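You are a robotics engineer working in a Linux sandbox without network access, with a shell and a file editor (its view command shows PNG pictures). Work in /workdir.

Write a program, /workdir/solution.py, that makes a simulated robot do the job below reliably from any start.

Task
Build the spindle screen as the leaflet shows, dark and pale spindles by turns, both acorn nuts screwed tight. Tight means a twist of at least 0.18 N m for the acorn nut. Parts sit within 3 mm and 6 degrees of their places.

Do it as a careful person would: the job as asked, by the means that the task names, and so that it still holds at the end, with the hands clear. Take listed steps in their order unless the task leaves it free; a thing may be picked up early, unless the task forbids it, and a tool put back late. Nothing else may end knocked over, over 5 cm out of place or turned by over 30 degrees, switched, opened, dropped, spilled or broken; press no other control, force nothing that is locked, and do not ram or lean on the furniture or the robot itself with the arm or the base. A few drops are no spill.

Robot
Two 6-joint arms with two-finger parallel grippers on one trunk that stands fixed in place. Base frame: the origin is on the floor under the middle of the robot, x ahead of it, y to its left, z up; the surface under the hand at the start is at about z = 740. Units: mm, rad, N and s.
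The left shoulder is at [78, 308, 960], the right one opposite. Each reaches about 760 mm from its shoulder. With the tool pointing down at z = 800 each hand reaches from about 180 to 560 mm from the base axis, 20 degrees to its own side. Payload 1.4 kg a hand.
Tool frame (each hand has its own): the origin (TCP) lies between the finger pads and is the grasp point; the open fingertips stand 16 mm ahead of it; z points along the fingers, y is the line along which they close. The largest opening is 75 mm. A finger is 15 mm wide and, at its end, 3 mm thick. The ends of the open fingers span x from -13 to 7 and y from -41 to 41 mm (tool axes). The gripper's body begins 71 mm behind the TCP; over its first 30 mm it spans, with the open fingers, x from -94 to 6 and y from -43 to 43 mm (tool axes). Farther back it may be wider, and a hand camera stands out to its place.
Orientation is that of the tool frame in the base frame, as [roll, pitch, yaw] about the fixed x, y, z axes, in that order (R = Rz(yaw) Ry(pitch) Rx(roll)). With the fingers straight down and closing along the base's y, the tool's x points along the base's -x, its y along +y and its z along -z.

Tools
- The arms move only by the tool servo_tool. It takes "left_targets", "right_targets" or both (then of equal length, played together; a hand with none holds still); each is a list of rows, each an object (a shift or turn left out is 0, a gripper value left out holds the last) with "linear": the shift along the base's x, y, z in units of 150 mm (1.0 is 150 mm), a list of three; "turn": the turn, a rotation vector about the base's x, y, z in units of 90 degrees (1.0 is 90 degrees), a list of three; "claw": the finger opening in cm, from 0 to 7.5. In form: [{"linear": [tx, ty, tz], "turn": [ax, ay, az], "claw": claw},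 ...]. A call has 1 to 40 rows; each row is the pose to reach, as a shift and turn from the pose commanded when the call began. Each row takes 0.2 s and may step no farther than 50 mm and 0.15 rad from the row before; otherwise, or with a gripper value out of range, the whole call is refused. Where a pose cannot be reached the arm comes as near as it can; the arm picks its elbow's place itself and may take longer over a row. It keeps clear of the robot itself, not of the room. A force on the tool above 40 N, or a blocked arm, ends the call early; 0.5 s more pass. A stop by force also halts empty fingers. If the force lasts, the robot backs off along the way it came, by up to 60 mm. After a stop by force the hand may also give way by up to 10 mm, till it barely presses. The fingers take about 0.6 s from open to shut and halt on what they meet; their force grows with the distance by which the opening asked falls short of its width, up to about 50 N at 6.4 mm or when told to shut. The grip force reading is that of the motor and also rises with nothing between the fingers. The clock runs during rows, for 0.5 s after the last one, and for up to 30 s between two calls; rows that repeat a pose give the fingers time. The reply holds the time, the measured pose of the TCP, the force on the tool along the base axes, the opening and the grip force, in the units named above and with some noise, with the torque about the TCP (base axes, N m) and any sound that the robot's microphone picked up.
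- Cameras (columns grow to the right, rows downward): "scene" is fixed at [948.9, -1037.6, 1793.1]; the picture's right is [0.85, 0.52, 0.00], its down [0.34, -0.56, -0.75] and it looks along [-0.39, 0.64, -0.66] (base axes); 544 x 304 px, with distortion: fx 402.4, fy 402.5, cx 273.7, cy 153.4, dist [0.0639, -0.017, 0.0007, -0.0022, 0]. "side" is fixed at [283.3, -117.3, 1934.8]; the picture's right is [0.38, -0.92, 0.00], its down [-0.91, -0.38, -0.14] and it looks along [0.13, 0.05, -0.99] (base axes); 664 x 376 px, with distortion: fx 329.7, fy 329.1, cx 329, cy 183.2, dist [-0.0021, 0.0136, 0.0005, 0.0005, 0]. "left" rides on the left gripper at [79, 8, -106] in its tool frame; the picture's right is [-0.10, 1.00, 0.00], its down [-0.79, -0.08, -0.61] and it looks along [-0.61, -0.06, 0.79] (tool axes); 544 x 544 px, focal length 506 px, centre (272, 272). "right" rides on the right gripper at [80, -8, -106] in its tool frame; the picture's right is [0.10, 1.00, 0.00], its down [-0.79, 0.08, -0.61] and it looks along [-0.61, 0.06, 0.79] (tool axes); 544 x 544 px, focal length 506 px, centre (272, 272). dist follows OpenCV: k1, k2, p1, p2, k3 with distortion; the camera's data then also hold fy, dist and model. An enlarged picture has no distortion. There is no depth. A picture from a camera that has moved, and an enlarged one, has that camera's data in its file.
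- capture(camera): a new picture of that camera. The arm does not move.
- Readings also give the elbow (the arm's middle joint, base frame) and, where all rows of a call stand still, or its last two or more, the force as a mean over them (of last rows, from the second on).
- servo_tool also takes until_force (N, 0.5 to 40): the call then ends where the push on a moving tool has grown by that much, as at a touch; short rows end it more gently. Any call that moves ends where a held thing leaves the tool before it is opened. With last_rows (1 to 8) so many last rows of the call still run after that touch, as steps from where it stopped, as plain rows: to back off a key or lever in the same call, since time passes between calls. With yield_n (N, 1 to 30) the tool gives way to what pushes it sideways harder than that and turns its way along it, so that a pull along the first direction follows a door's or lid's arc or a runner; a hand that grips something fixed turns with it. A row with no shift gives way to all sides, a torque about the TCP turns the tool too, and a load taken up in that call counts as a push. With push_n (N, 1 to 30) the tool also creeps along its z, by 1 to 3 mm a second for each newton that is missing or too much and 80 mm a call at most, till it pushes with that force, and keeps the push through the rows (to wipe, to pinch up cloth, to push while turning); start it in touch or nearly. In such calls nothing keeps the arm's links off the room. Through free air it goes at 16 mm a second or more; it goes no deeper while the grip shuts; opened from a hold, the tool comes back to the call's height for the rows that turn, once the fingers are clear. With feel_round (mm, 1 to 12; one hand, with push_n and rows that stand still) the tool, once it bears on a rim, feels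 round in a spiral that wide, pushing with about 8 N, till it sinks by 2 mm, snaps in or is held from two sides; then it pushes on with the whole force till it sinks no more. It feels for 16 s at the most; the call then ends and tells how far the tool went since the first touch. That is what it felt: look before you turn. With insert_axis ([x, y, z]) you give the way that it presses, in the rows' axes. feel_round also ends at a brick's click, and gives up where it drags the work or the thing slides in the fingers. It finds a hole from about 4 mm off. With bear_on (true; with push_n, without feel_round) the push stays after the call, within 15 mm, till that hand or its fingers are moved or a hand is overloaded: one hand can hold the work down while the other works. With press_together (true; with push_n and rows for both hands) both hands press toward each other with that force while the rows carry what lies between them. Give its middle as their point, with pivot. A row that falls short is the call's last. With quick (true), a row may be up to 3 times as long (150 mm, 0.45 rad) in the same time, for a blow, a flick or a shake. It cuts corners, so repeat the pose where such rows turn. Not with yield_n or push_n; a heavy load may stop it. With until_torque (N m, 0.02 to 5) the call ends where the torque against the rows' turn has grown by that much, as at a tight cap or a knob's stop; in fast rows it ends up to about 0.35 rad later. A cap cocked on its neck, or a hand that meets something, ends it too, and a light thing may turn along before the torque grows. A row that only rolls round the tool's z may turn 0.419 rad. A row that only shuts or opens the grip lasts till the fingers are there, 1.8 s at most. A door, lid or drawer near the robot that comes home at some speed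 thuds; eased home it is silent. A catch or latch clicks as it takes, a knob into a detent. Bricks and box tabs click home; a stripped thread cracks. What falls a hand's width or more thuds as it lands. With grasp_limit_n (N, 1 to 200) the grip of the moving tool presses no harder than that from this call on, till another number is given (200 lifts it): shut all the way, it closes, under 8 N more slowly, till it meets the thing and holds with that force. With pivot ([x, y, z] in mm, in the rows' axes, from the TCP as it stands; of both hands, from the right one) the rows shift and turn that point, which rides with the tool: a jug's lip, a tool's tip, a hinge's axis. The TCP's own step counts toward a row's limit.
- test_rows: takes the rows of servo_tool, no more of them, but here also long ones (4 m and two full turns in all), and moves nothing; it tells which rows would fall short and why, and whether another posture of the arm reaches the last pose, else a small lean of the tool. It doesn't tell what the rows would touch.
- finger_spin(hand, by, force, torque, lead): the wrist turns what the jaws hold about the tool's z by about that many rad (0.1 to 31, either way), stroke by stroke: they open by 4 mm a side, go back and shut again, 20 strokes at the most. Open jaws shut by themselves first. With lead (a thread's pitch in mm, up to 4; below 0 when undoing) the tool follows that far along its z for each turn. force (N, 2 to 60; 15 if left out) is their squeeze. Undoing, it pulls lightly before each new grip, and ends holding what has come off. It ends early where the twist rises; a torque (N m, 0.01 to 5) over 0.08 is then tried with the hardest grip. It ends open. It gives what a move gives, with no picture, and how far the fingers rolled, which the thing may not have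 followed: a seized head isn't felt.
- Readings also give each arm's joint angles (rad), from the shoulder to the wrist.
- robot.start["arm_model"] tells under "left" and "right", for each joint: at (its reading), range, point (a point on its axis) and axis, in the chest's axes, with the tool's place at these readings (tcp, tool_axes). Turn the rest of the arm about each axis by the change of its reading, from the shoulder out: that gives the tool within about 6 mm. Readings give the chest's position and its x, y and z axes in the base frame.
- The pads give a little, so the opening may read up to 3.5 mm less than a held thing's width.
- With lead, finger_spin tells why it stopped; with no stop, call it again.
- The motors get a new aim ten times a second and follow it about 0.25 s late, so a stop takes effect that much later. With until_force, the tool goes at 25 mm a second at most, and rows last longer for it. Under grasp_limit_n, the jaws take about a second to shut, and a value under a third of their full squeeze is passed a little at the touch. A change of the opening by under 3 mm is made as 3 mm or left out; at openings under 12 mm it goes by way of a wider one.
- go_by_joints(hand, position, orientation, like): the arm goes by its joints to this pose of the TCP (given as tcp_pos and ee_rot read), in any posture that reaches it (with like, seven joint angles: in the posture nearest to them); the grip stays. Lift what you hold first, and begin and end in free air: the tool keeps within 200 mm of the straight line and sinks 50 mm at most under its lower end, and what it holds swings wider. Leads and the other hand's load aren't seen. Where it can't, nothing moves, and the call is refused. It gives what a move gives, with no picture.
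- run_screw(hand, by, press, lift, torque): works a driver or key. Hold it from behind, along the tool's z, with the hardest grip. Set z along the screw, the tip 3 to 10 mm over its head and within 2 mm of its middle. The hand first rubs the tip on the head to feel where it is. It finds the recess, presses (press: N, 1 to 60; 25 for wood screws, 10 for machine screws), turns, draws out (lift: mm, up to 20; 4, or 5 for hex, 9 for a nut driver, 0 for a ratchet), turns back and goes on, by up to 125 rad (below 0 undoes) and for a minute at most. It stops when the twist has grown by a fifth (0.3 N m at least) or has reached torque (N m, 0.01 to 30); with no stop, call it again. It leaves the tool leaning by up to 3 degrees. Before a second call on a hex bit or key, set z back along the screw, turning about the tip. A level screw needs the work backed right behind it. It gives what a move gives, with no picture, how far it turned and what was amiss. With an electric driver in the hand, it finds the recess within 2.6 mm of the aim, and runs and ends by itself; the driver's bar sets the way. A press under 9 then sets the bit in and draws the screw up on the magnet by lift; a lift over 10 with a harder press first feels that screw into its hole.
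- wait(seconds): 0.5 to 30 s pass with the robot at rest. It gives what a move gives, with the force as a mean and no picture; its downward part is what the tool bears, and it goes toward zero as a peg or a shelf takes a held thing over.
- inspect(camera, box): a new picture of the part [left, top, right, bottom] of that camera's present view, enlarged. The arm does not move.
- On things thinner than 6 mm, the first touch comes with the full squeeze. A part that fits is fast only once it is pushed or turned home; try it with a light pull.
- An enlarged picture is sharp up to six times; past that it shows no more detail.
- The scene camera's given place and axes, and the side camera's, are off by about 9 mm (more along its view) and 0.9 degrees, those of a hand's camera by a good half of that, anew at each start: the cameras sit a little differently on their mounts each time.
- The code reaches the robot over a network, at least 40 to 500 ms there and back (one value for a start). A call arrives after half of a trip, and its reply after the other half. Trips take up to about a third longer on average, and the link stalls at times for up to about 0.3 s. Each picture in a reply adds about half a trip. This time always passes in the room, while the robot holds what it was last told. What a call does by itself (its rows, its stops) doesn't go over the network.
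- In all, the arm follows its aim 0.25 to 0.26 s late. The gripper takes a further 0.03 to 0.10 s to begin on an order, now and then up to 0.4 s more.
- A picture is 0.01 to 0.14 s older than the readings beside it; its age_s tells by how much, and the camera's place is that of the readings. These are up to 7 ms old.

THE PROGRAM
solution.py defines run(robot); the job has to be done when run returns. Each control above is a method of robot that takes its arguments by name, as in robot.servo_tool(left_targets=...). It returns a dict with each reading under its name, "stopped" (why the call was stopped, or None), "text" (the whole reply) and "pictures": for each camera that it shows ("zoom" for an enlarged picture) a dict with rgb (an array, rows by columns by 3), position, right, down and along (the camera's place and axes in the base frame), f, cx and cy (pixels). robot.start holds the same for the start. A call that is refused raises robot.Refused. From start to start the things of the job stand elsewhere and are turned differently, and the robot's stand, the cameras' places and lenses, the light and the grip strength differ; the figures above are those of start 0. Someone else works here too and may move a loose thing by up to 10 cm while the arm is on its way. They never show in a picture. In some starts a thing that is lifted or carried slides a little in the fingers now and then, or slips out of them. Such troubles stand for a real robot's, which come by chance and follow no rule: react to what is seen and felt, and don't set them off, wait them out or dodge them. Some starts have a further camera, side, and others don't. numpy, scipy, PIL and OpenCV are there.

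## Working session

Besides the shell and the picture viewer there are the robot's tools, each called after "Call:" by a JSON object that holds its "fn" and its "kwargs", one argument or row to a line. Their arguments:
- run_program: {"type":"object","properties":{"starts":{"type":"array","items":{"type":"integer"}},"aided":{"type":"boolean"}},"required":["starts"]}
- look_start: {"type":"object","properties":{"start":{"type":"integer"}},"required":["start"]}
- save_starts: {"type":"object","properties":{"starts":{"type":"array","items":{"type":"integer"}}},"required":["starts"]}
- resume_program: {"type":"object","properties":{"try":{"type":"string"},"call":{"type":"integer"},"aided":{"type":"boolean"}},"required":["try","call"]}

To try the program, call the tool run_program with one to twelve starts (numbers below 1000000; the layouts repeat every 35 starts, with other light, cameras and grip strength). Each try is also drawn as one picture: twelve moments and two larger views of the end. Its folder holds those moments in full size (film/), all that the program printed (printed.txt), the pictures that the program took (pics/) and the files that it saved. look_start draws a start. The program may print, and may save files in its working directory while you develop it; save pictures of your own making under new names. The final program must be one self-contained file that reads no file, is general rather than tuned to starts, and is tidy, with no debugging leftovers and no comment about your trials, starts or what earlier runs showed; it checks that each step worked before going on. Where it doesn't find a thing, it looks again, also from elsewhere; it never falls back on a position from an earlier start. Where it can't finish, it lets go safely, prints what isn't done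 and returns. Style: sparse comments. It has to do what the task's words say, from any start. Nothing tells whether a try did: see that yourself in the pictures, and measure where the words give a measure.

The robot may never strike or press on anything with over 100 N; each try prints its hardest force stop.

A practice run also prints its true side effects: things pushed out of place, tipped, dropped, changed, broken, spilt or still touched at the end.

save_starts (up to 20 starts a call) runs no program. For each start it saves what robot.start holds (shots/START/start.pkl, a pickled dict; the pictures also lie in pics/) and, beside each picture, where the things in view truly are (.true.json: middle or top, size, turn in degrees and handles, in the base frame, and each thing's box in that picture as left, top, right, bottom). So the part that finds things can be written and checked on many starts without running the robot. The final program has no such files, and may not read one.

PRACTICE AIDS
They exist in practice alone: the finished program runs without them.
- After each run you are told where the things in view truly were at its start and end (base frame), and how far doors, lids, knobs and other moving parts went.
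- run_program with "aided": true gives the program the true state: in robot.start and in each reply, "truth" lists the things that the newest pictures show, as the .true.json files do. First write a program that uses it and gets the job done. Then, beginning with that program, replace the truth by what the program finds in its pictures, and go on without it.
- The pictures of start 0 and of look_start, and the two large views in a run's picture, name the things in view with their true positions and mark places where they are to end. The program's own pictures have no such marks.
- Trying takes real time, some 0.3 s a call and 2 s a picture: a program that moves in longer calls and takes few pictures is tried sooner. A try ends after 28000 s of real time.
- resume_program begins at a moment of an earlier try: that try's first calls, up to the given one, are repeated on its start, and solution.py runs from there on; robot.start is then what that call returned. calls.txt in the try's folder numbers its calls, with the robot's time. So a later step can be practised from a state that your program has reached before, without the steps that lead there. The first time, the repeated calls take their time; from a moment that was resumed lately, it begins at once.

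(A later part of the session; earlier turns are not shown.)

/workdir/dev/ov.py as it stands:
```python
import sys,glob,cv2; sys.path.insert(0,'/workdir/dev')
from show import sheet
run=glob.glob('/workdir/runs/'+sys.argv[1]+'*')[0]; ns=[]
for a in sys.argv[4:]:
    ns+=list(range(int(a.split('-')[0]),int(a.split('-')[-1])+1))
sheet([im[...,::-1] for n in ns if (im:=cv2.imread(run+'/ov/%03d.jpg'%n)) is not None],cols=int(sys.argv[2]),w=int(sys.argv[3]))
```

```bash
cd /workdir; for s in 1096 1089 1091; do echo "=== $s"; grep -E "TROUBLE|MISS|FOUND|SOUND|GAVE|CRASH|MOVE|STOW|DRAW|SHAKE|CHECK |TIGHT|=====" runs/023_start$s/log.txt | cut -c1-200 | head -70; done
```

```text
=== 1096
[0 0s] ===== 0 finding the parts
[28 106s] MISSING pierced rail [0. 0. 0.]
[100 325s] TROUBLE Trouble("the pierced rail can't be found") 
[102 333s] MISSING pierced rail [0. 0. 0.]
[180 561s] TROUBLE Trouble("the pierced rail can't be found") 
[182 568s] MISSING pierced rail [ 282.  -708.8  740. ]
[257 784s] TROUBLE Trouble("the pierced rail can't be found") 
[259 792s] MISSING pierced rail [ 282.  -708.8  740. ]
[334 1018s] TROUBLE Trouble("the pierced rail can't be found") 
[336 1025s] MISSING pierced rail [ 282.  -708.8  740. ]
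[410 1242s] TROUBLE Trouble("the pierced rail can't be found") 
[412 1249s] MISSING pierced rail [ 282.  -708.8  740. ]
[487 1475s] TROUBLE Trouble("the pierced rail can't be found") 
[489 1483s] MISSING pierced rail [ 282.  -708.8  740. ]
[535 1623s] FOUND pierced rail [ 142.9 -484.2  740. ]
[563 1711s] ===== 1 bringing the plinth within reach
[563 1711s] MOVE [508.9 -19.2] 87.65 [430. -15.] 90.00 2
[575 1736s] STOW nut [320. 100.] 0.00 39.00
[611 1806s] ===== 2 spindle 1 of the lower row
[645 1882s] ===== 3 spindle 7 of the lower row
[674 1937s] ===== 4 spindle 3 of the lower row
[702 1993s] ===== 5 spindle 5 of the lower row
[730 2047s] ===== 6 spindle 2 of the lower row
[762 2115s] ===== 7 spindle 4 of the lower row
[791 2172s] ===== 8 spindle 6 of the lower row
[824 2233s] ===== 9 the pierced rail
[829 2252s] TROUBLE Trouble('the pierced rail is not where it was') 
[839 2280s] MISSING pierced rail [ 145.1 -483.5  740. ]
[919 2529s] TROUBLE Trouble("the pierced rail can't be found") 
[922 2543s] MISSING pierced rail [ 144.4 -468.4  740. ]
[999 2790s] TROUBLE Trouble("the pierced rail can't be found") 
[1001 2798s] MISSING pierced rail [ 144.4 -468.4  740. ]
[1081 3054s] TROUBLE Trouble("the pierced rail can't be found") 
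[1083 3061s] MISSING pierced rail [ 144.4 -468.4  740. ]
[1166 3328s] TROUBLE Trouble("the pierced rail can't be found") 
[1168 3335s] MISSING pierced rail [ 144.4 -483.2  740. ]
[1251 3584s] TROUBLE Trouble("the pierced rail can't be found") 
[1254 3599s] MISSING pierced rail [ 144.4 -484.6  740. ]
[1332 3837s] TROUBLE Trouble("the pierced rail can't be found") 
[1332 3837s] GAVE UP the pierced rail the pierced rail can't be found
=== 1089
[0 0s] ===== 0 finding the parts
[29 102s] ===== 1 bringing the plinth within reach
[29 102s] MOVE [449.7  94. ] 88.99 [360. 120.] 100.00 2
[43 129s] STOW inlaid rail [248.  80.] 102.00 34.18
[71 189s] STOW pierced rail [ 488. -360.] 84.00 37.18
[110 273s] TROUBLE Trouble('the left arm was stopped on its way') 
[113 288s] ===== 2 spindle 1 of the lower row
[146 344s] ===== 3 spindle 7 of the lower row
[177 401s] ===== 4 spindle 3 of the lower row
[208 453s] ===== 5 spindle 5 of the lower row
[236 501s] ===== 6 spindle 2 of the lower row
[265 556s] ===== 7 spindle 4 of the lower row
[297 623s] ===== 8 spindle 6 of the lower row
[326 681s] ===== 9 the pierced rail
[384 802s] ===== 10 spindle 1 of the upper row
[419 861s] ===== 11 spindle 7 of the upper row
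[449 924s] ===== 12 spindle 3 of the upper row
[478 979s] ===== 13 spindle 5 of the upper row
[504 1027s] SOUND ["right joints allow a turn about the tool's z of: [1.92, -2.094]", 'heard: thud, thud, thud']
[507 1032s] ===== 14 spindle 2 of the upper row
[539 1096s] ===== 15 spindle 4 of the upper row
[573 1152s] ===== 16 spindle 6 of the upper row
[598 1196s] MISSED
[616 1219s] ===== 17 the inlaid rail
[663 1307s] ===== 18 the first nut
[770 1585s] ===== 19 the second nut
[794 1652s] TROUBLE Trouble('the right arm was stopped on its way') 
[883 1912s] ===== 20 tightening the nuts
[907 1973s] TIGHT 168.00 396.40
[928 2024s] TIGHT -168.00 214.01
[943 2051s] TIGHT 168.00 16.33
[943 2051s] ===== 21 checking the screen
[953 2071s] CHECK [np.float64(194.59), np.float64(193.81)] [-0.8 -0.6 -0.1] [-0.9  0.1 -0. ] [-0.1 -0.6 -0. ] [-0.9 -0.1  0. ]
[953 2071s] TROUBLE Trouble('the pale spindle is not seen in its place') 
[965 2112s] CHECK [np.float64(194.44), np.float64(193.87)] [-0.8 -0.6 -0.2] [-1.   0.1 -0. ] [-0.2 -0.5 -0. ] [-0.8 -0.1  0. ]
[965 2112s] TROUBLE Trouble('the pale spindle is not seen in its place') 
[977 2153s] CHECK [np.float64(194.46), np.float64(193.8)] [-0.8 -0.6 -0.2] [-0.9  0.1 -0. ] [-0.2 -0.5 -0.1] [-0.8 -0.   0. ]
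[977 2153s] TROUBLE Trouble('the pale spindle is not seen in its place') 
[987 2193s] TROUBLE Trouble('the right arm was stopped on its way') 
[997 2233s] TROUBLE Trouble('the right arm was stopped on its way') 
[1013 2290s] CHECK [np.float64(194.47), np.float64(193.7)] [-0.9  0.  -0. ] [-1.1  0.1 -0. ] [-0.2 -0.4 -0.1] [-0.6 -0.   0. ]
[1013 2290s] TROUBLE Trouble('the pale spindle is not seen in its place') 
[1028 2342s] CHECK [np.float64(194.37), np.float64(193.68)] [-0.9  0.1 -0.1] [-1.1  0.1 -0. ] [-0.2 -0.4 -0.1] [-0.6 -0.1  0. ]
[1028 2342s] TROUBLE Trouble('the pale spindle is not seen in its place') 
[1028 2342s] GAVE UP checking the screen the pale spindle is not seen in its place
=== 1091
[0 0s] ===== 0 finding the parts
[27 80s] ===== 1 bringing the plinth within reach
[27 80s] ===== 2 spindle 1 of the lower row
[59 125s] ===== 3 spindle 7 of the lower row
[91 179s] ===== 4 spindle 3 of the lower row
[118 224s] ===== 5 spindle 5 of the lower row
[146 271s] ===== 6 spindle 2 of the lower row
[178 328s] ===== 7 spindle 4 of the lower row
[206 375s] ===== 8 spindle 6 of the lower row
[235 422s] ===== 9 the pierced rail
[298 539s] ===== 10 spindle 1 of the upper row
[326 585s] ===== 11 spindle 7 of the upper row
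[353 626s] ===== 12 spindle 3 of the upper row
[381 670s] ===== 13 spindle 5 of the upper row
[409 714s] ===== 14 spindle 2 of the upper row
[442 772s] ===== 15 spindle 4 of the upper row
[470 818s] ===== 16 spindle 6 of the upper row
[499 864s] ===== 17 the inlaid rail
[499 864s] DRAW right 9 7.53
[564 1006s] ===== 18 the first nut
[567 1014s] TROUBLE Trouble('no clear way for the right arm') 
[583 1058s] TROUBLE Trouble('the nut slipped out of the fingers') 
[587 1075s] MISSING nut [313.9 221.5 863.2]
[591 1082s] FOUND nut [227.5 271.8 740. ]
[683 1314s] ===== 19 the second nut
[685 1322s] TROUBLE Trouble('no clear way for the left arm') 
[685 1322s] TROUBLE Trouble('no clear way for the left arm') 
[685 1322s] TROUBLE Trouble('no clear way for the left arm') 
[685 1322s] TROUBLE Trouble('no clear way for the left arm') 
[685 1322s] TROUBLE Trouble('no clear way for the left arm') 
[685 1322s] TROUBLE Trouble('no clear way for the left arm') 
[685 1322s] TROUBLE Trouble('no clear way for the left arm') 
[685 1322s] GAVE UP the second nut no clear way for the left arm
```

```bash
cd /workdir; for s in 1101 1100 1118 1085 1087 1088 1090 1092 1093; do echo "=== $s"; grep -E "TROUBLE|MISS|FOUND|SOUND|GAVE|CRASH|STOW|DRAW|SHAKE|CHECK |TIGHT" runs/023_start$s/log.txt | cut -c1-160 | head -40; done
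```

```text
=== 1101
[59 172s] STOW nut [ 456. -180.] 0.00 35.95
[81 206s] STOW inlaid rail [ 264. -440.] 108.00 34.76
[344 727s] STOW nut [312. 380.] 0.00 38.96
[354 744s] DRAW right 9 7.66
[892 1898s] TIGHT 168.00 693.78
[921 1962s] TIGHT -168.00 263.92
[942 1996s] TIGHT 168.00 27.36
[952 2014s] CHECK [np.float64(193.52), np.float64(194.32)] [-0.3 -0.4 -0.2] [-0.9  0.   0.2] [ 0.1 -0.5  0.1] [-0.9  0.1  0.1]
=== 1100
[43 124s] STOW nut [ 272. -300.] 0.00 43.74
[65 160s] STOW inlaid rail [304. 240.] 90.00 38.36
[175 388s] MISSED
[855 1705s] TIGHT 168.00 451.72
[887 1770s] TIGHT -168.00 215.76
[910 1804s] TIGHT 168.00 4.76
[920 1821s] CHECK [np.float64(194.88), np.float64(193.45)] [0.1 1.  0.2] [0.9 0.3 0. ] [-0.5  0.8  0.1] [0.6 0.1 0. ]
=== 1118
[39 116s] STOW pierced rail [280.  40.] 90.00 26.00
[83 201s] STOW inlaid rail [296. 460.] 90.00 39.59
[850 1737s] TIGHT 168.00 443.80
[882 1814s] TIGHT -168.00 509.38
[905 1851s] TIGHT 168.00 14.74
[915 1868s] CHECK [np.float64(194.0), np.float64(193.72)] [-0.6 -0.4 -0.1] [-0.8 -0.   0.1] [-0.2 -0.5  0.1] [-0.5 -0.1  0.1]
=== 1085
[42 104s] STOW nut [384. 200.] 0.00 36.00
[65 136s] STOW inlaid rail [296. -40.] 90.00 39.00
[92 187s] STOW pierced rail [448. 380.] 90.00 37.18
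[195 382s] MISSED
[466 822s] MISSED
[886 1630s] TIGHT 168.00 554.51
[910 1687s] TIGHT -168.00 452.64
[923 1707s] TIGHT 168.00 3.73
[933 1723s] CHECK [np.float64(193.67), np.float64(194.19)] [-0.  -0.6 -0.1] [-0.8 -0.1  0.2] [-0.1 -0.7  0.1] [-0.7 -0.1  0. ]
=== 1087
[42 115s] STOW pierced rail [288.   0.] 90.00 23.00
[806 1467s] TIGHT 168.00 317.02
[829 1524s] TIGHT -168.00 452.87
[872 1584s] TIGHT 168.00 42.82
[882 1600s] CHECK [np.float64(194.1), np.float64(193.63)] [ 0.2 -0.7 -0.2] [-0.8 -0.1 -0. ] [ 0.3 -0.6  0. ] [-0.7 -0.1  0. ]
=== 1088
[39 107s] STOW pierced rail [320.   0.] 90.00 18.00
[796 1584s] TIGHT 168.00 385.39
[824 1658s] TIGHT -168.00 580.51
[842 1685s] TIGHT 168.00 14.71
[852 1702s] CHECK [np.float64(193.81), np.float64(194.05)] [ 0.4 -0.6 -0.2] [-0.7  0.  -0.1] [ 0.3 -0.2  0. ] [-0.6 -0.  -0.1]
=== 1090
[39 110s] STOW pierced rail [280.   0.] 90.00 24.00
[815 1610s] TIGHT 168.00 429.48
[841 1672s] TIGHT -168.00 426.03
[854 1692s] TIGHT 168.00 3.40
[864 1709s] CHECK [np.float64(194.23), np.float64(193.54)] [ 0.3 -0.8 -0.2] [-0.8 -0.1 -0. ] [ 0.3 -0.7  0.1] [-0.6 -0.1  0. ]
=== 1092
[41 125s] STOW pierced rail [ 312. -380.] 90.00 36.59
[108 271s] MISSED
[118 284s] MISSED
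[401 828s] MISSED
[880 1859s] TIGHT 168.00 434.82
[906 1928s] TIGHT -168.00 486.08
[934 1974s] TIGHT 168.00 25.05
[944 1992s] CHECK [np.float64(194.11), np.float64(193.79)] [ 0.2 -0.4 -0.2] [-0.9 -0.  -0. ] [-0.2 -0.3  0.1] [-0.6 -0.   0.1]
=== 1093
[41 111s] STOW inlaid rail [296. -20.] 90.00 35.00
[70 158s] STOW pierced rail [352. 380.] 90.00 35.99
[830 1475s] TIGHT 168.00 559.69
[848 1514s] TIGHT -168.00 211.11
[860 1533s] TIGHT 168.00 22.83
[870 1548s] CHECK [np.float64(193.45), np.float64(194.34)] [-0.6 -0.6 -0.3] [-0.9  0.1  0.1] [-0.3 -0.4  0.1] [-0.9  0.1  0.1]
```

```bash
cd /workdir; head -40 runs/023_start1096/log.txt | cut -c1-170; python dev/ov.py 023_start1096 4 400 1-12
```

```text
[0 0s] ===== 0 finding the parts
[2 5s]   pic 1 side explore 9.0s jump 3.9 0.4 n 11 bad []
[3 5s]   pic 2 scene explore 5.1s jump 9.5 1.7 n 12 bad ['inlaid rail']
[5 25s]   pic 3 left explore 2.4s jump 9.5 2.1 n 1 bad []
[7 34s]   pic 4 left explore 0.7s jump 10.8 0.7 n 3 bad []
[9 39s]   pic 5 left explore 2.9s jump 0.0 0.0 n 1 bad ['inlaid rail']
[11 47s]   pic 6 left explore 0.6s jump 0.7 0.2 n 2 bad []
[13 52s]   pic 7 left explore 0.5s jump 0.4 0.2 n 3 bad []
[17 65s]   pic 8 right explore 0.5s jump 2.1 4.9 n 9 bad []
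[19 71s]   pic 9 right explore 2.0s jump 1.7 0.4 n 2 bad []
[21 78s]   pic 10 right explore 2.0s jump 5.0 0.9 n 1 bad []
[23 84s]   pic 11 right explore 1.4s jump 1.5 0.5 n 2 bad []
[27 100s]   pic 12 right explore 0.6s jump 1.1 0.3 n 10 bad []
[28 106s] MISSING pierced rail [0. 0. 0.]
[29 106s]   pic 13 scene explore 3.8s jump 2.8 0.1 n 19 bad ['inlaid rail']
[30 106s]   pic 14 side explore 2.2s jump 5.9 0.2 n 12 bad []
[33 122s]   pic 15 left explore 1.9s jump 1.7 0.3 n 2 bad ['inlaid rail']
[35 129s]   pic 16 left explore 1.0s jump 1.3 0.2 n 7 bad []
[37 136s]   pic 17 right explore 0.2s jump 0.9 0.3 n 4 bad []
[40 144s]   pic 18 left explore 0.4s jump 0.8 0.3 n 3 bad []
[42 149s]   pic 19 right explore 1.1s jump 0.6 0.3 n 1 bad []
[45 158s]   pic 20 left explore 0.2s jump 0.6 0.1 n 1 bad []
[47 163s]   pic 21 left explore 1.1s jump 0.6 0.2 n 5 bad []
[49 169s]   pic 22 right explore 0.2s jump 1.4 0.1 n 8 bad []
[51 174s]   pic 23 left explore 0.5s jump 1.9 0.2 n 3 bad []
[53 179s]   pic 24 right explore 1.1s jump 1.2 0.3 n 6 bad []
[56 190s]   pic 25 left explore 1.7s jump 0.0 0.0 n 1 bad ['inlaid rail']
[58 197s]   pic 26 left explore 1.5s jump 0.0 0.0 n 1 bad ['inlaid rail']
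[60 205s]   pic 27 right explore 1.5s jump 0.5 0.2 n 2 bad ['inlaid rail']
[63 214s]   pic 28 left explore 0.1s jump 0.0 0.0 n 0 bad []
[65 221s]   pic 29 right explore 0.8s jump 0.0 0.0 n 0 bad []
[68 231s]   pic 30 left explore 1.8s jump 0.4 0.2 n 3 bad ['inlaid rail']
[70 238s]   pic 31 left explore 1.5s jump 0.4 0.1 n 7 bad ['inlaid rail']
[72 244s]   pic 32 right explore 0.2s jump 0.5 0.2 n 5 bad []
[74 249s]   pic 33 left explore 0.1s jump 0.3 0.2 n 3 bad []
[76 254s]   pic 34 right explore 0.7s jump 0.1 0.1 n 3 bad []
[79 263s]   pic 35 left explore 0.2s jump 0.7 0.2 n 2 bad []
[81 269s]   pic 36 left explore 0.8s jump 0.5 0.2 n 6 bad []
[83 275s]   pic 37 right explore 0.2s jump 0.6 0.1 n 8 bad []
[85 280s]   pic 38 left explore 0.8s jump 0.7 0.1 n 3 bad []
```

View /tmp/m.png

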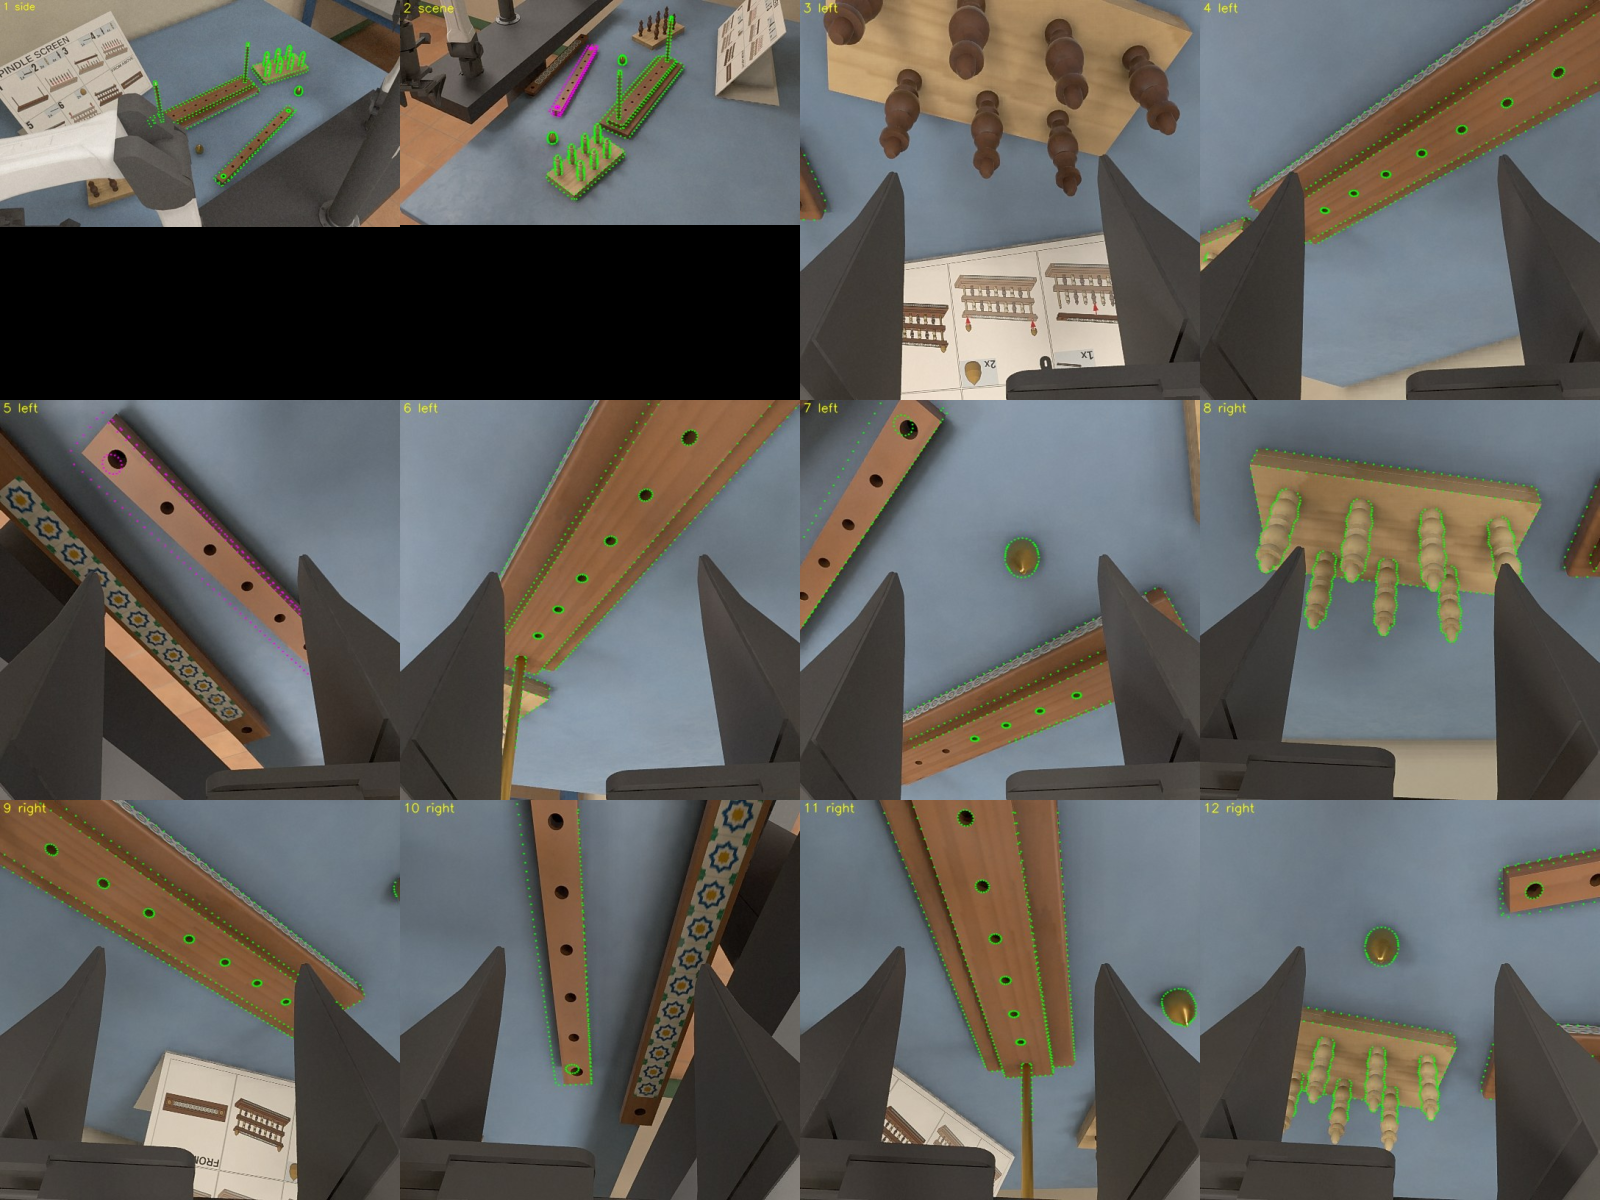

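```bash
cd /workdir; awk '/===== 13/,/===== 14/' runs/023_start1089/log.txt | cut -c1-200; grep -B12 -A6 "left arm was stopped" runs/023_start1089/log.txt | cut -c1-260; grep -B3 "right arm was stopped" runs/023_start1089/log.txt | cut -c1-330
```

```text
[478 979s] ===== 13 spindle 5 of the upper row
[478 979s] plan pale spindle 11.76 ('right', [0.13, 0.48, -0.87, 0.0, 0.0, 44.0])
[481 990s]   pic 96 right study 0.1s jump 0.4 0.0 n 2 bad []
[481 990s] seen True 0.48 [ 0.1 -0.3 -0. ] [0. 0. 0.]
[483 992s]   pic 97 right study 0.1s jump 1.0 0.1 n 2 bad []
[483 992s] seen True 0.40 [ 0.2  0.2 -0. ] [0. 0. 0.]
[484 994s] settled 1.11 [-0.4 -0.4 -0.9] [ 0.1  0.4 -0.4]
[485 996s] opening 14.60 [-1.8  0.2  2.1]
[486 996s]   pic 98 right study 0.4s jump 0.1 0.1 n 2 bad []
[489 1001s] lifted [-0.2 -0.2 23.1] [ 0.  -0.3 -0. ] [ 0.6  1.  -2.2] 14.50
[492 1010s]   pic 99 right study 0.6s jump 0.5 0.2 n 9 bad []
[492 1010s] in hand [-0.1  0.1  0.2] [ 0.  -0.1 -0. ] doubt 0.33
[493 1012s]    down 29.00 0.25 29.17 [3.1 5.7 0.3]
[494 1014s]    down 23.00 0.32 23.88 [2.3 3.5 0.9]
[495 1015s]    down 18.00 0.70 19.92 [1.7 3.4 1.1]
[496 1015s]   pic 100 right study 0.6s jump 0.5 0.1 n 9 bad []
[496 1015s] in hand [-0.   0.   0.1] [-0. -0. -0.] doubt 0.30
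[497 1018s]    down 13.50 0.70 13.28 [2.3 4.  1.7]
[498 1019s]    push 0.82 11.65 [0.7 2.3 0.8]
[499 1020s]    push 0.41 7.25 [0.3 0.8 1.6]
[500 1021s]    push 0.72 4.85 [0.2 0.2 1.6]
[501 1023s]    home 0.73 2.35 [1.  1.  1.9]
[502 1024s]    home 0.77 -0.96 [ 0.  -0.4  2.2]
[503 1026s]    home 1.54 -1.67 [-0.4  0.8 11.2]
[504 1027s] SOUND ["right joints allow a turn about the tool's z of: [1.92, -2.094]", 'heard: thud, thud, thud']
[504 1027s]    left -1.67
[507 1032s]   pic 101 right study 0.9s jump 0.7 0.1 n 11 bad ['pale spindle']
[507 1032s] stands True [ 0.2 -0.1  0.2] 0.82
[507 1032s] CHECKPOINT 14 507
[507 1032s] ===== 14 spindle 2 of the upper row
[94 241s] settled 1.00 [-0.2 -0.7 -0.6] [-0.2  0.3 -0.1]
[98 250s]   pic 25 right study 0.1s jump 1.2 0.2 n 1 bad []
[98 250s] seen True 0.57 [ 0.1 -0.1 -0. ] [0. 0. 0.]
[100 253s]   pic 26 right study 0.1s jump 1.1 0.1 n 1 bad []
[100 253s] seen True 0.54 [ 0.1 -0.2 -0. ] [0. 0. 0.]
[102 257s] settled 1.16 [ 0.1 -0.   1.2] [-0.2 -0.3 -0.4]
[103 258s] rods [9.6, 9.6] [array([-2.7,  0.7,  1. ]), array([-0.9,  0. ,  0.9])]
[104 260s]    carry True [([-5.6, -1.0, -10.5], [-0.3, 1.7, 0.2]), ([-5.8, -1.6, -8.3], [-0.6, 1.9, 0.3])] [array([ 0.4, -0.4, -8.6]), array([ 0.9,  0.2, -8.7])] [9.6, 9.6]
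[105 264s]    carry True [([-5.4, -1.7, -6.5], [-0.1, 1.7, -0.2]), ([-6.9, -3.5, -8.6], [-1.1, 2.5, 0.2])] [array([ 3.6, -2.7, -4.8]), array([ 4.6,  4. , -4.9])] [9.6, 9.6]
[106 266s]    carry True [([-0.1, -1.7, 1.7], [-0.5, 0.1, 0.5]), ([-2.1, -1.1, 3.3], [0.3, 0.8, -0.1])] [array([-14.1,   2.3,  23.7]), array([-0.6, -6. , 12.8])] [9.6, 9.7]
[109 272s] !! servo_tool None ["left hand out of reach, approached as far as the arm can: row 3 (row 3: the arm would meet the robot's body; short by 6.0 mm and 0.0 rad)", "left joints allow a turn about the tool's z of: [2.269, -2.269]"]
[110 273s] !! servo_tool None ["left hand out of reach, approached as far as the arm can: row 1 (row 1: the arm would meet the robot's body; short by 6.0 mm and 0.017 rad)", "left joints allow a turn about the tool's z of: [2.269, -2.269]"]
[110 273s] TROUBLE Trouble('the left arm was stopped on its way') 
[113 288s] CHECKPOINT 02 113
[113 288s] ===== 2 spindle 1 of the lower row
[113 288s] plan dark spindle 11.11 ('left', [0.0, 0.77, -0.64, 0.0, 0.0, 44.0])
[116 296s]   pic 27 left study 0.4s jump 0.2 0.1 n 5 bad []
[116 296s] seen True 0.35 [0.  0.1 0. ] [0. 0. 0.]
[118 298s]   pic 28 left study 0.1s jump 0.2 0.1 n 5 bad []
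[788 1628s]   pic 148 left study 0.7s jump 0.9 0.3 n 5 bad []
[791 1639s]   pic 149 right study 0.9s jump 0.5 0.1 n 11 bad ['pale spindle']
[793 1649s] !! servo_tool None ["right hand out of reach, approached as far as the arm can: row 12 (row 12: the arm would meet the robot's body; short by 12.0 mm and 0.017 rad)", "right joints allow a turn about the tool's z of: [1.047, 0.0]"]
[794 1652s] TROUBLE Trouble('the right arm was stopped on its way') 
--
[982 2173s]   pic 181 left study 1.2s jump 0.1 0.2 n 20 bad ['pale spindle']
[984 2178s]   pic 182 left study 1.0s jump 0.4 0.1 n 18 bad ['pale spindle']
[986 2191s] !! servo_tool None ["right hand out of reach, approached as far as the arm can: row 21 (row 21: the arm would meet the robot's body; short by 18.0 mm and 0.035 rad)", "right joints allow a turn about the tool's z of: [0.698, -1.745]"]
[987 2193s] TROUBLE Trouble('the right arm was stopped on its way') 
[992 2214s]   pic 183 left study 1.2s jump 0.2 0.2 n 20 bad ['pale spindle']
[994 2218s]   pic 184 left study 0.9s jump 0.4 0.1 n 18 bad ['pale spindle']
[996 2231s] !! servo_tool None ["right hand out of reach, approached as far as the arm can: row 21 (row 21: the arm would meet the robot's body; short by 16.0 mm and 0.035 rad)", "right joints allow a turn about the tool's z of: [0.698, -1.745]"]
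[997 2233s] TROUBLE Trouble('the right arm was stopped on its way') 
```

```bash
cd /workdir; awk '/===== 11/,/===== 13/' runs/023_start1089/log.txt | grep -E "pic|stands|plan|====" | cut -c1-200;  python dev/ov.py 023_start1089 4 400 89-104
```

```text
[419 861s] ===== 11 spindle 7 of the upper row
[419 861s] plan pale spindle 10.99 ('right', [0.2, 0.74, -0.64, 0.0, 0.0, 44.0])
[422 870s]   pic 84 right study 0.4s jump 0.7 0.1 n 4 bad []
[424 873s]   pic 85 right study 0.5s jump 0.4 0.1 n 4 bad []
[427 877s]   pic 86 right study 0.5s jump 0.4 0.0 n 4 bad []
[435 904s]   pic 87 right study 0.6s jump 0.9 0.2 n 7 bad []
[439 909s]   pic 88 right study 0.2s jump 0.4 0.1 n 7 bad []
[449 924s]   pic 89 right study 0.6s jump 1.1 0.3 n 7 bad []
[449 924s] stands True [0.1 0.2 0.2] 0.54
[449 924s] ===== 12 spindle 3 of the upper row
[449 924s] plan pale spindle 11.78 ('right', [0.09, 0.33, -0.94, 0.0, 0.0, 44.0])
[452 937s]   pic 90 right study 0.1s jump 0.8 0.2 n 3 bad []
[454 939s]   pic 91 right study 0.1s jump 0.5 0.1 n 3 bad []
[457 943s]   pic 92 right study 0.4s jump 0.4 0.1 n 3 bad []
[463 958s]   pic 93 right study 0.7s jump 0.4 0.1 n 12 bad []
[467 963s]   pic 94 right study 0.6s jump 0.1 0.1 n 12 bad []
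[478 979s]   pic 95 right study 0.7s jump 0.7 0.2 n 14 bad []
[478 979s] stands True [-0.   0.  -0.1] 0.23
[478 979s] ===== 13 spindle 5 of the upper row
```

View /tmp/m.png

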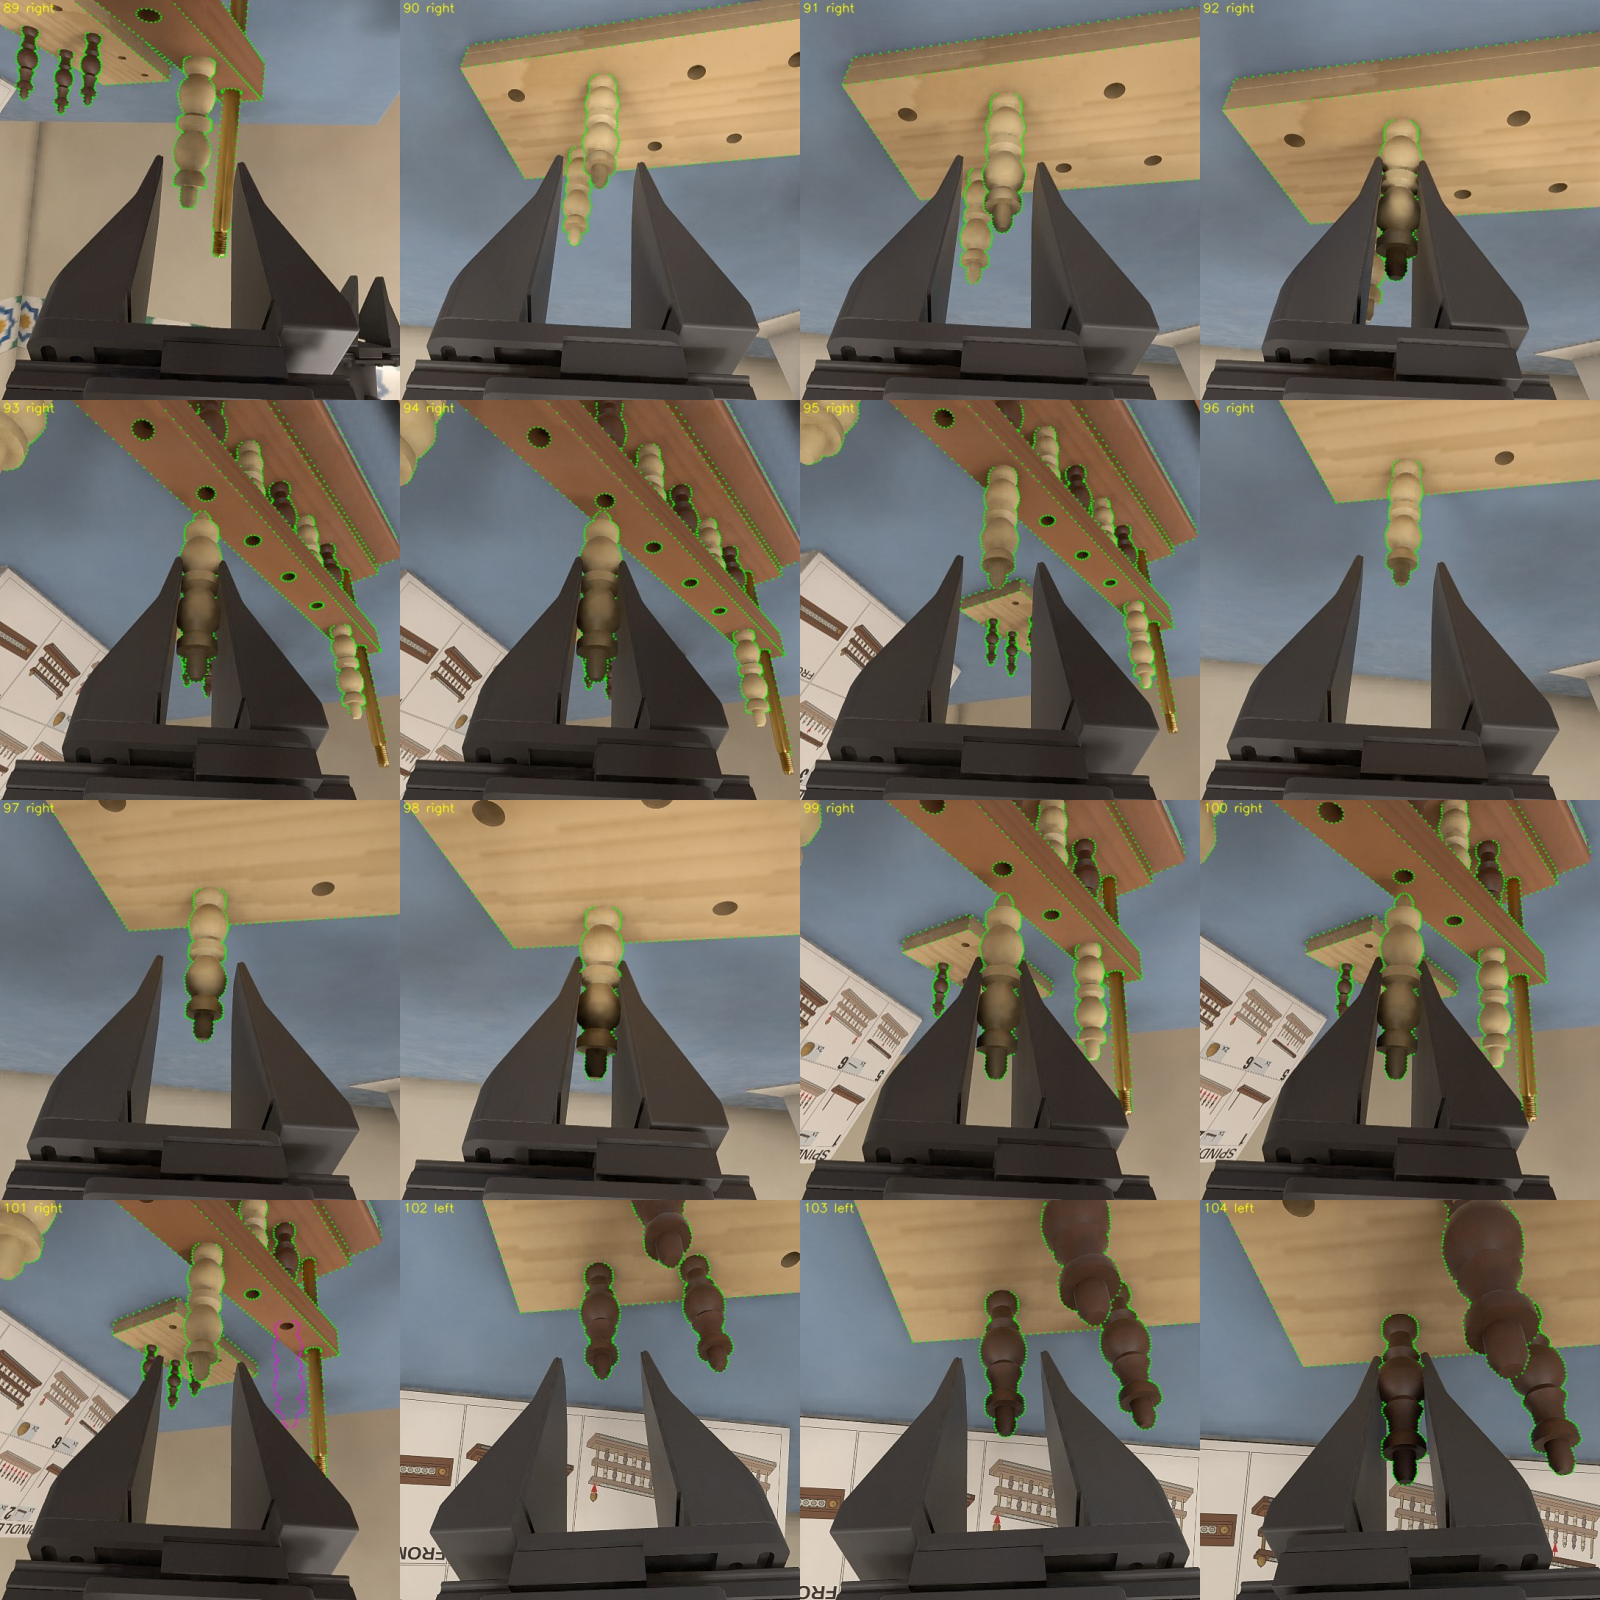

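```bash
cd /workdir; awk '/===== 17/,0' runs/023_start1091/log.txt | grep -vE "stroke|down|push|home|proof" | cut -c1-220 | head -80; ls runs/023_start1091 | head -50; ls runs/023_start1091/ov | tail -3
```

```text
[499 864s] ===== 17 the inlaid rail
[499 864s] plan inlaid rail -99 None
[499 864s] DRAW right 9 7.53
[506 890s]   pic 106 right study 0.1s jump 1.0 0.1 n 1 bad []
[506 890s] seen True 0.65 [-0.2 -0.  -0. ] [-0.  -0.   0.1]
[508 892s]   pic 107 right study 0.4s jump 0.8 0.1 n 1 bad []
[508 892s] seen True 0.70 [-0.1  0.  -0. ] [-0. -0.  0.]
[509 894s] settled 0.79 [-0.  -0.1  0.8] [ 0.  -0.1  0. ]
[510 896s]    drawn [-5.7 -5.4  2.7]
[518 924s]   pic 108 left study 0.7s jump 0.8 0.1 n 6 bad []
[518 924s]    now [236.6  99.  740. ] 92.73
[518 924s] plan inlaid rail 10.17 ('right', [0.64, 0.0, -0.77, -0.0, 0.0, 21.0])
[524 946s]   pic 109 right study 0.1s jump 1.2 0.2 n 3 bad []
[524 946s] seen True 0.75 [ 0.   0.3 -0. ] [ 0. -0.  0.]
[526 948s]   pic 110 right study 0.4s jump 0.7 0.1 n 3 bad []
[526 948s] seen True 0.75 [-0.   0.4 -0. ] [ 0.  -0.   0.1]
[527 950s] settled 0.89 [ 0.5 -0.  -0.8] [ 0.3 -0.1 -0.4]
[528 952s] opening 33.50 [-0.8 -4.   3.6]
[529 952s]   pic 111 right study 0.4s jump 0.3 0.1 n 3 bad []
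[532 956s] lifted [-0.   0.2 23.5] [ 0.1 -0.3 -0. ] [ 1.4  0.7 -3.7] 33.50
[535 963s]   pic 112 right study 0.1s jump 0.0 0.0 n 1 bad []
[538 971s]   pic 113 left study 0.3s jump 0.9 0.3 n 17 bad []
[540 975s]   pic 114 left study 0.4s jump 0.3 0.1 n 8 bad []
[540 975s] in hand [ 0.2 -0.1 -0.4] [ 0.  -0.1 -0. ] doubt 0.45
[543 978s]   pic 115 right study 0.1s jump 0.0 0.0 n 1 bad []
[543 978s] in hand [0. 0. 0.] [ 0.  0. -0.] doubt 0.63
[558 995s]    left -1.69
[562 1002s]   pic 116 left study 0.7s jump 0.6 0.1 n 17 bad []
[564 1006s]   pic 117 left study 0.3s jump 0.4 0.2 n 15 bad []
[564 1006s] lies 0 [True, True] [ 0.3 -0.2  0.3] [-0.6  0.1 -0. ]
[564 1006s] CHECKPOINT 18 564
[564 1006s] ===== 18 the first nut
[564 1006s] plan nut 7.17 ('right', [-0.43, -0.25, -0.87, -0.0, 0.0, 21.0])
[567 1014s] TROUBLE Trouble('no clear way for the right arm') 
[569 1027s] plan nut 9.55 ('right', [0.2, 0.74, -0.64, 0.0, -0.0, 21.0])
[573 1043s]   pic 118 right study 0.4s jump 0.5 0.2 n 3 bad []
[573 1043s] seen True 0.43 [-0. -0.  0.] [0. 0. 0.]
[575 1045s]   pic 119 right study 0.1s jump 0.5 0.1 n 3 bad []
[575 1045s] seen True 0.37 [-0.1 -0.1  0. ] [0. 0. 0.]
[576 1047s] settled 1.06 [ 0.  -0.4  1. ] [-0.3  0.1  0.1]
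[577 1048s] opening 25.90 [-0.3 -3.1  2.1]
[578 1048s]   pic 120 right study 0.4s jump 0.2 0.0 n 3 bad []
[581 1053s] lifted [-0.8  0.9 23.1] [ 0.2 -0.2  0.1] [ 1.7  2.3 -3.8] 25.90
[582 1056s] !! servo_tool stopped in row 10 (right hand): the held thing left the tool; the commanded pose is now the measured one ["right joints allow a turn about the tool's z of: [2.094, -1.92]", 'heard: thud', 'stopp
[583 1058s] TROUBLE Trouble('the nut slipped out of the fingers') 
[587 1075s] MISSING nut [313.9 221.5 863.2]
[588 1075s]   pic 121 scene explore 0.5s jump 1.1 0.1 n 21 bad []
[589 1075s]   pic 122 side explore 0.4s jump 3.8 0.2 n 8 bad []
[591 1082s]   pic 123 left study 0.4s jump 0.6 0.2 n 3 bad []
[591 1082s] FOUND nut [227.5 271.8 740. ]
[591 1082s] plan nut 8.94 ('right', [0.0, 0.64, -0.77, -0.0, 0.0, 21.0])
[596 1104s]   pic 124 right study 0.4s jump 0.9 0.1 n 2 bad []
[596 1104s] seen True 0.42 [ 0.5 -0.   0. ] [0. 0. 0.]
[598 1106s]   pic 125 right study 0.1s jump 0.4 0.1 n 2 bad []
[598 1106s] seen True 0.37 [ 0.6 -0.   0. ] [0. 0. 0.]
[599 1108s] settled 0.79 [-0.8  0.   0.2] [ 0.1 -0.1 -0.1]
[600 1109s] opening 25.20 [1.7 1.9 2.2]
[601 1109s]   pic 126 right study 0.4s jump 0.1 0.1 n 2 bad []
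[604 1114s] lifted [-1.  -0.1 23.9] [-0.3  0.1  0.1] [ 0.4  0.1 -3.2] 25.20
[608 1126s]   pic 127 right study 0.6s jump 0.8 0.3 n 4 bad []
[611 1137s]   pic 128 left study 0.2s jump 0.7 0.1 n 5 bad []
[613 1140s]   pic 129 left study 0.2s jump 0.2 0.1 n 8 bad []
[613 1140s] in hand [ 0.4 -0.2 -0.3] [-0.1 -0.7 -0.1] doubt 0.37
[616 1142s]   pic 130 right study 0.2s jump 0.3 0.2 n 4 bad []
[616 1142s] in hand [ 0.3  0.  -0.2] [ 0.2  0.1 -0.1] doubt 0.41
[621 1148s]    left -0.33
[623 1151s] nut [] [-168.0, 0.0, 201.0] [ 0.2 -0.7  0. ] [-0.6  0.   0. ]
[623 1151s] SCREW 10.00 34
[627 1166s]   pic 131 right study 0.6s jump 0.9 0.1 n 14 bad []
[627 1166s] seen True 0.69 [ 0.1 -0.3  0.2] [0. 0. 0.]
[629 1168s]   pic 132 right study 0.3s jump 0.7 0.1 n 14 bad []
[629 1168s] seen True 0.51 [ 0.2 -0.2  0.1] [0. 0. 0.]
[631 1171s] settled 1.12 [-0.5  0.3  1. ] [ 0.3 -0.1  0.1]
[644 1208s]   pic 133 right study 0.6s jump 0.4 0.2 n 13 bad []
[644 1208s]    look [-168.34, -0.22, 199.39]
[657 1245s]   pic 134 right study 1.0s jump 0.5 0.1 n 13 bad []
[657 1245s]    look [-168.36, -0.17, 197.76]
[669 1281s]   pic 135 right study 0.5s jump 0.3 0.1 n 13 bad []
[669 1281s]    look [-168.37, -0.15, 196.05]
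[681 1311s]   pic 136 right study 0.6s jump 0.2 0.0 n 9 bad []
calls.txt
ck_01.pkl
ck_02.pkl
ck_03.pkl
ck_04.pkl
ck_05.pkl
ck_06.pkl
ck_07.pkl
ck_08.pkl
ck_09.pkl
ck_10.pkl
ck_11.pkl
ck_12.pkl
ck_13.pkl
ck_14.pkl
ck_15.pkl
ck_16.pkl
ck_17.pkl
ck_18.pkl
ck_19.pkl
film
film.png
log.txt
ov
pics
printed.txt
solution.py
136.pkl
137.jpg
137.pkl
```

```bash
cd /workdir; cat dev/mock.py; tail -5 runs/023_start1091/calls.txt | cut -c1-300
```

```text
"""kinematic mock: perfect vision, no forces; checks the planning on all layouts"""
import sys,traceback; sys.path.insert(0,'/workdir/dev')
from util import *
LAY=pickle.load(open('/workdir/dev/lay.pkl','rb'))
VERB=[False]
class Fake:
    class Refused(Exception): pass
    def __init__(s,st):
        s.start=st; s.t=0; s.n=0; s.pics=0; s.T={a:pose(st[a+'_tcp_pos'],Rotation.from_euler('xyz',st[a+'_ee_rot']).as_matrix()) for a in('left','right')}; s.o={'left':75,'right':75}; s.tw=0; s.turn=0; s.shut={}; s.tight=0
    def servo_tool(s,**k):
        s.n+=1; s.t+=0.8; s.tw=0; rows=0
        for a in s.w.arms:
            R=k.get(a.name+'_targets')
            if not R: continue
            assert len(R)<=40; rows=len(R); prev=np.zeros(6); T0=s.T[a.name]; P=T0
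            for r in R:
                c=np.r_[np.array(r['linear'])*150,np.array(r['turn'])*np.pi/2]; T=shifted(T0,c); d=difference(P,T); P=T; m=3 if k.get('quick') else 1
                if norm(d[:3])>50*m or norm(d[3:])>0.15*m: raise s.Refused('row %s'%d)
                if 'claw' in r:
                    o=r['claw']*10
                    if o==0 and s.shut.get(a.name): o=s.o[a.name]
                    elif o==0:
                        o=0; p=a.world()[:3,3]
                        if min(x.distance(apply(inv(s.w.plinth.world()),p[None]))[0] for x in s.w.plinth.solids[2:])<3 and p[2]<TABLE+180: o=9
                        else:
                            b=min([b for b in s.w.bodies if b.name in GRIPS],key=lambda b:min(x.distance(apply(inv(b.world()),p[None]))[0] for x in b.solids))
                            if min(x.distance(apply(inv(b.world()),p[None]))[0] for x in b.solids)<6: o=GRIPS[b.name].width-1
                    s.o[a.name]=o; s.shut[a.name]=r['claw']==0
            s.T[a.name]=P
            s.tw=0.5*s.tight
        s.t+=0.2*rows
        out={'stopped':None,'text':''}
        for a,T in s.T.items(): out.update({a+'_tcp_pos':T[:3,3],a+'_ee_rot':Rotation.from_matrix(T[:3,:3]).as_euler('xyz'),a+'_opening':s.o[a],a+'_wrist_force':[0,0,0],a+'_gripper_force':40*bool(s.shut.get(a)),a+'_moment':[0,0,s.tw]})
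        return out
class Mock(Builder):
    def snap(s,arm): s.robot.pics+=1; s.robot.t+=0.4; return None
    def zoom(s,*a): return None
    def calibrate_camera(s,*a): return True
    def study(s,v): return {b:True for b in s.bodies if b.known}
    explore=study
    def screw(s,nut,height=None,snug=False):
        s.robot.tight=not height
        super().screw(nut,height,snug); return 0
def make(s,seed=0):
    st=pickle.load(open('/workdir/shots/%d/start.pkl'%s,'rb')); r=Fake(st); w=Mock(r); r.w=w; TP=truth(s); L=LAY[s]
    for b in w.loose[:5]: b.put(None,flat(*TP[b.name][:2,3],yaw_of(TP[b.name])),np.zeros(6)+1e-3)
    nuts=[n for n in L['nuts']]
    w.bare=np.zeros(Grid.SHAPE,bool); X=Grid.points(0); w.bare=(X[...,0]>L['edge'])&(abs(X[...,1])<600)&(X[...,0]<L['edge']+620)
    rg=np.random.default_rng(seed)
    for k,n in enumerate(w.nuts):
        if k<len(nuts): n.put(None,flat(*nuts[k],0),np.zeros(6)+1e-3)
        else:
            free=w.free_table(w.loose)
            while True:
                p=np.array([rg.uniform(L['edge']+40,440),-np.sign(nuts[0][1])*rg.uniform(150,400),TABLE])
                if Grid.read(free,p)>45: break
            n.put(None,flat(*p[:2],0),np.zeros(6)+1e-3)
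    return w
def fmt(v):
    if isinstance(v,(float,np.floating)): return '%.1f'%v
    if isinstance(v,np.ndarray): return str(v.round(0))
    if isinstance(v,Body): return v.name
    return str(v)
def go(s,verbose=False,until=None):
    w=make(s); t=time.process_time(); ev=[]; cur=['']
    def note(*a):
        if verbose: print('[%d %.0f %.0f]'%(w.robot.n,w.robot.t,time.process_time()-t),*map(fmt,a))
        if a[0] in('TROUBLE','MOVE','STOW','DRAW','SCREW','MISSED') or a[0]=='plan' and a[2]<2: ev.append(cur[0][:18]+': '+' '.join(map(fmt,a)))
    M.note=note
    try:
        for name,step in w.steps():
            cur[0]=name
            if name==until: return w
            if verbose: print('==',name)
            w.persist(step)
        res='ok'
    except Trouble as e: res='FAIL %s: %s'%(name,e)
    except Exception: res='CRASH '+traceback.format_exc()
    print('start',s,res,'calls',w.robot.n,'pics',w.robot.pics,'t %.0f cpu %.0f'%(w.robot.t,time.process_time()-t)); print('\n'.join('     '+e[:150] for e in ev[:14]),flush=True)
    return w
if __name__=='__main__':
    v='-v' in sys.argv
    for s in sys.argv[1:]:
        if s!='-v': go(int(s),v)
681 1311.0 s capture
682 1314.5 s servo_tool
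683 1314.6 s capture
684 1320.7 s servo_tool
685 1322.0 s servo_tool
```

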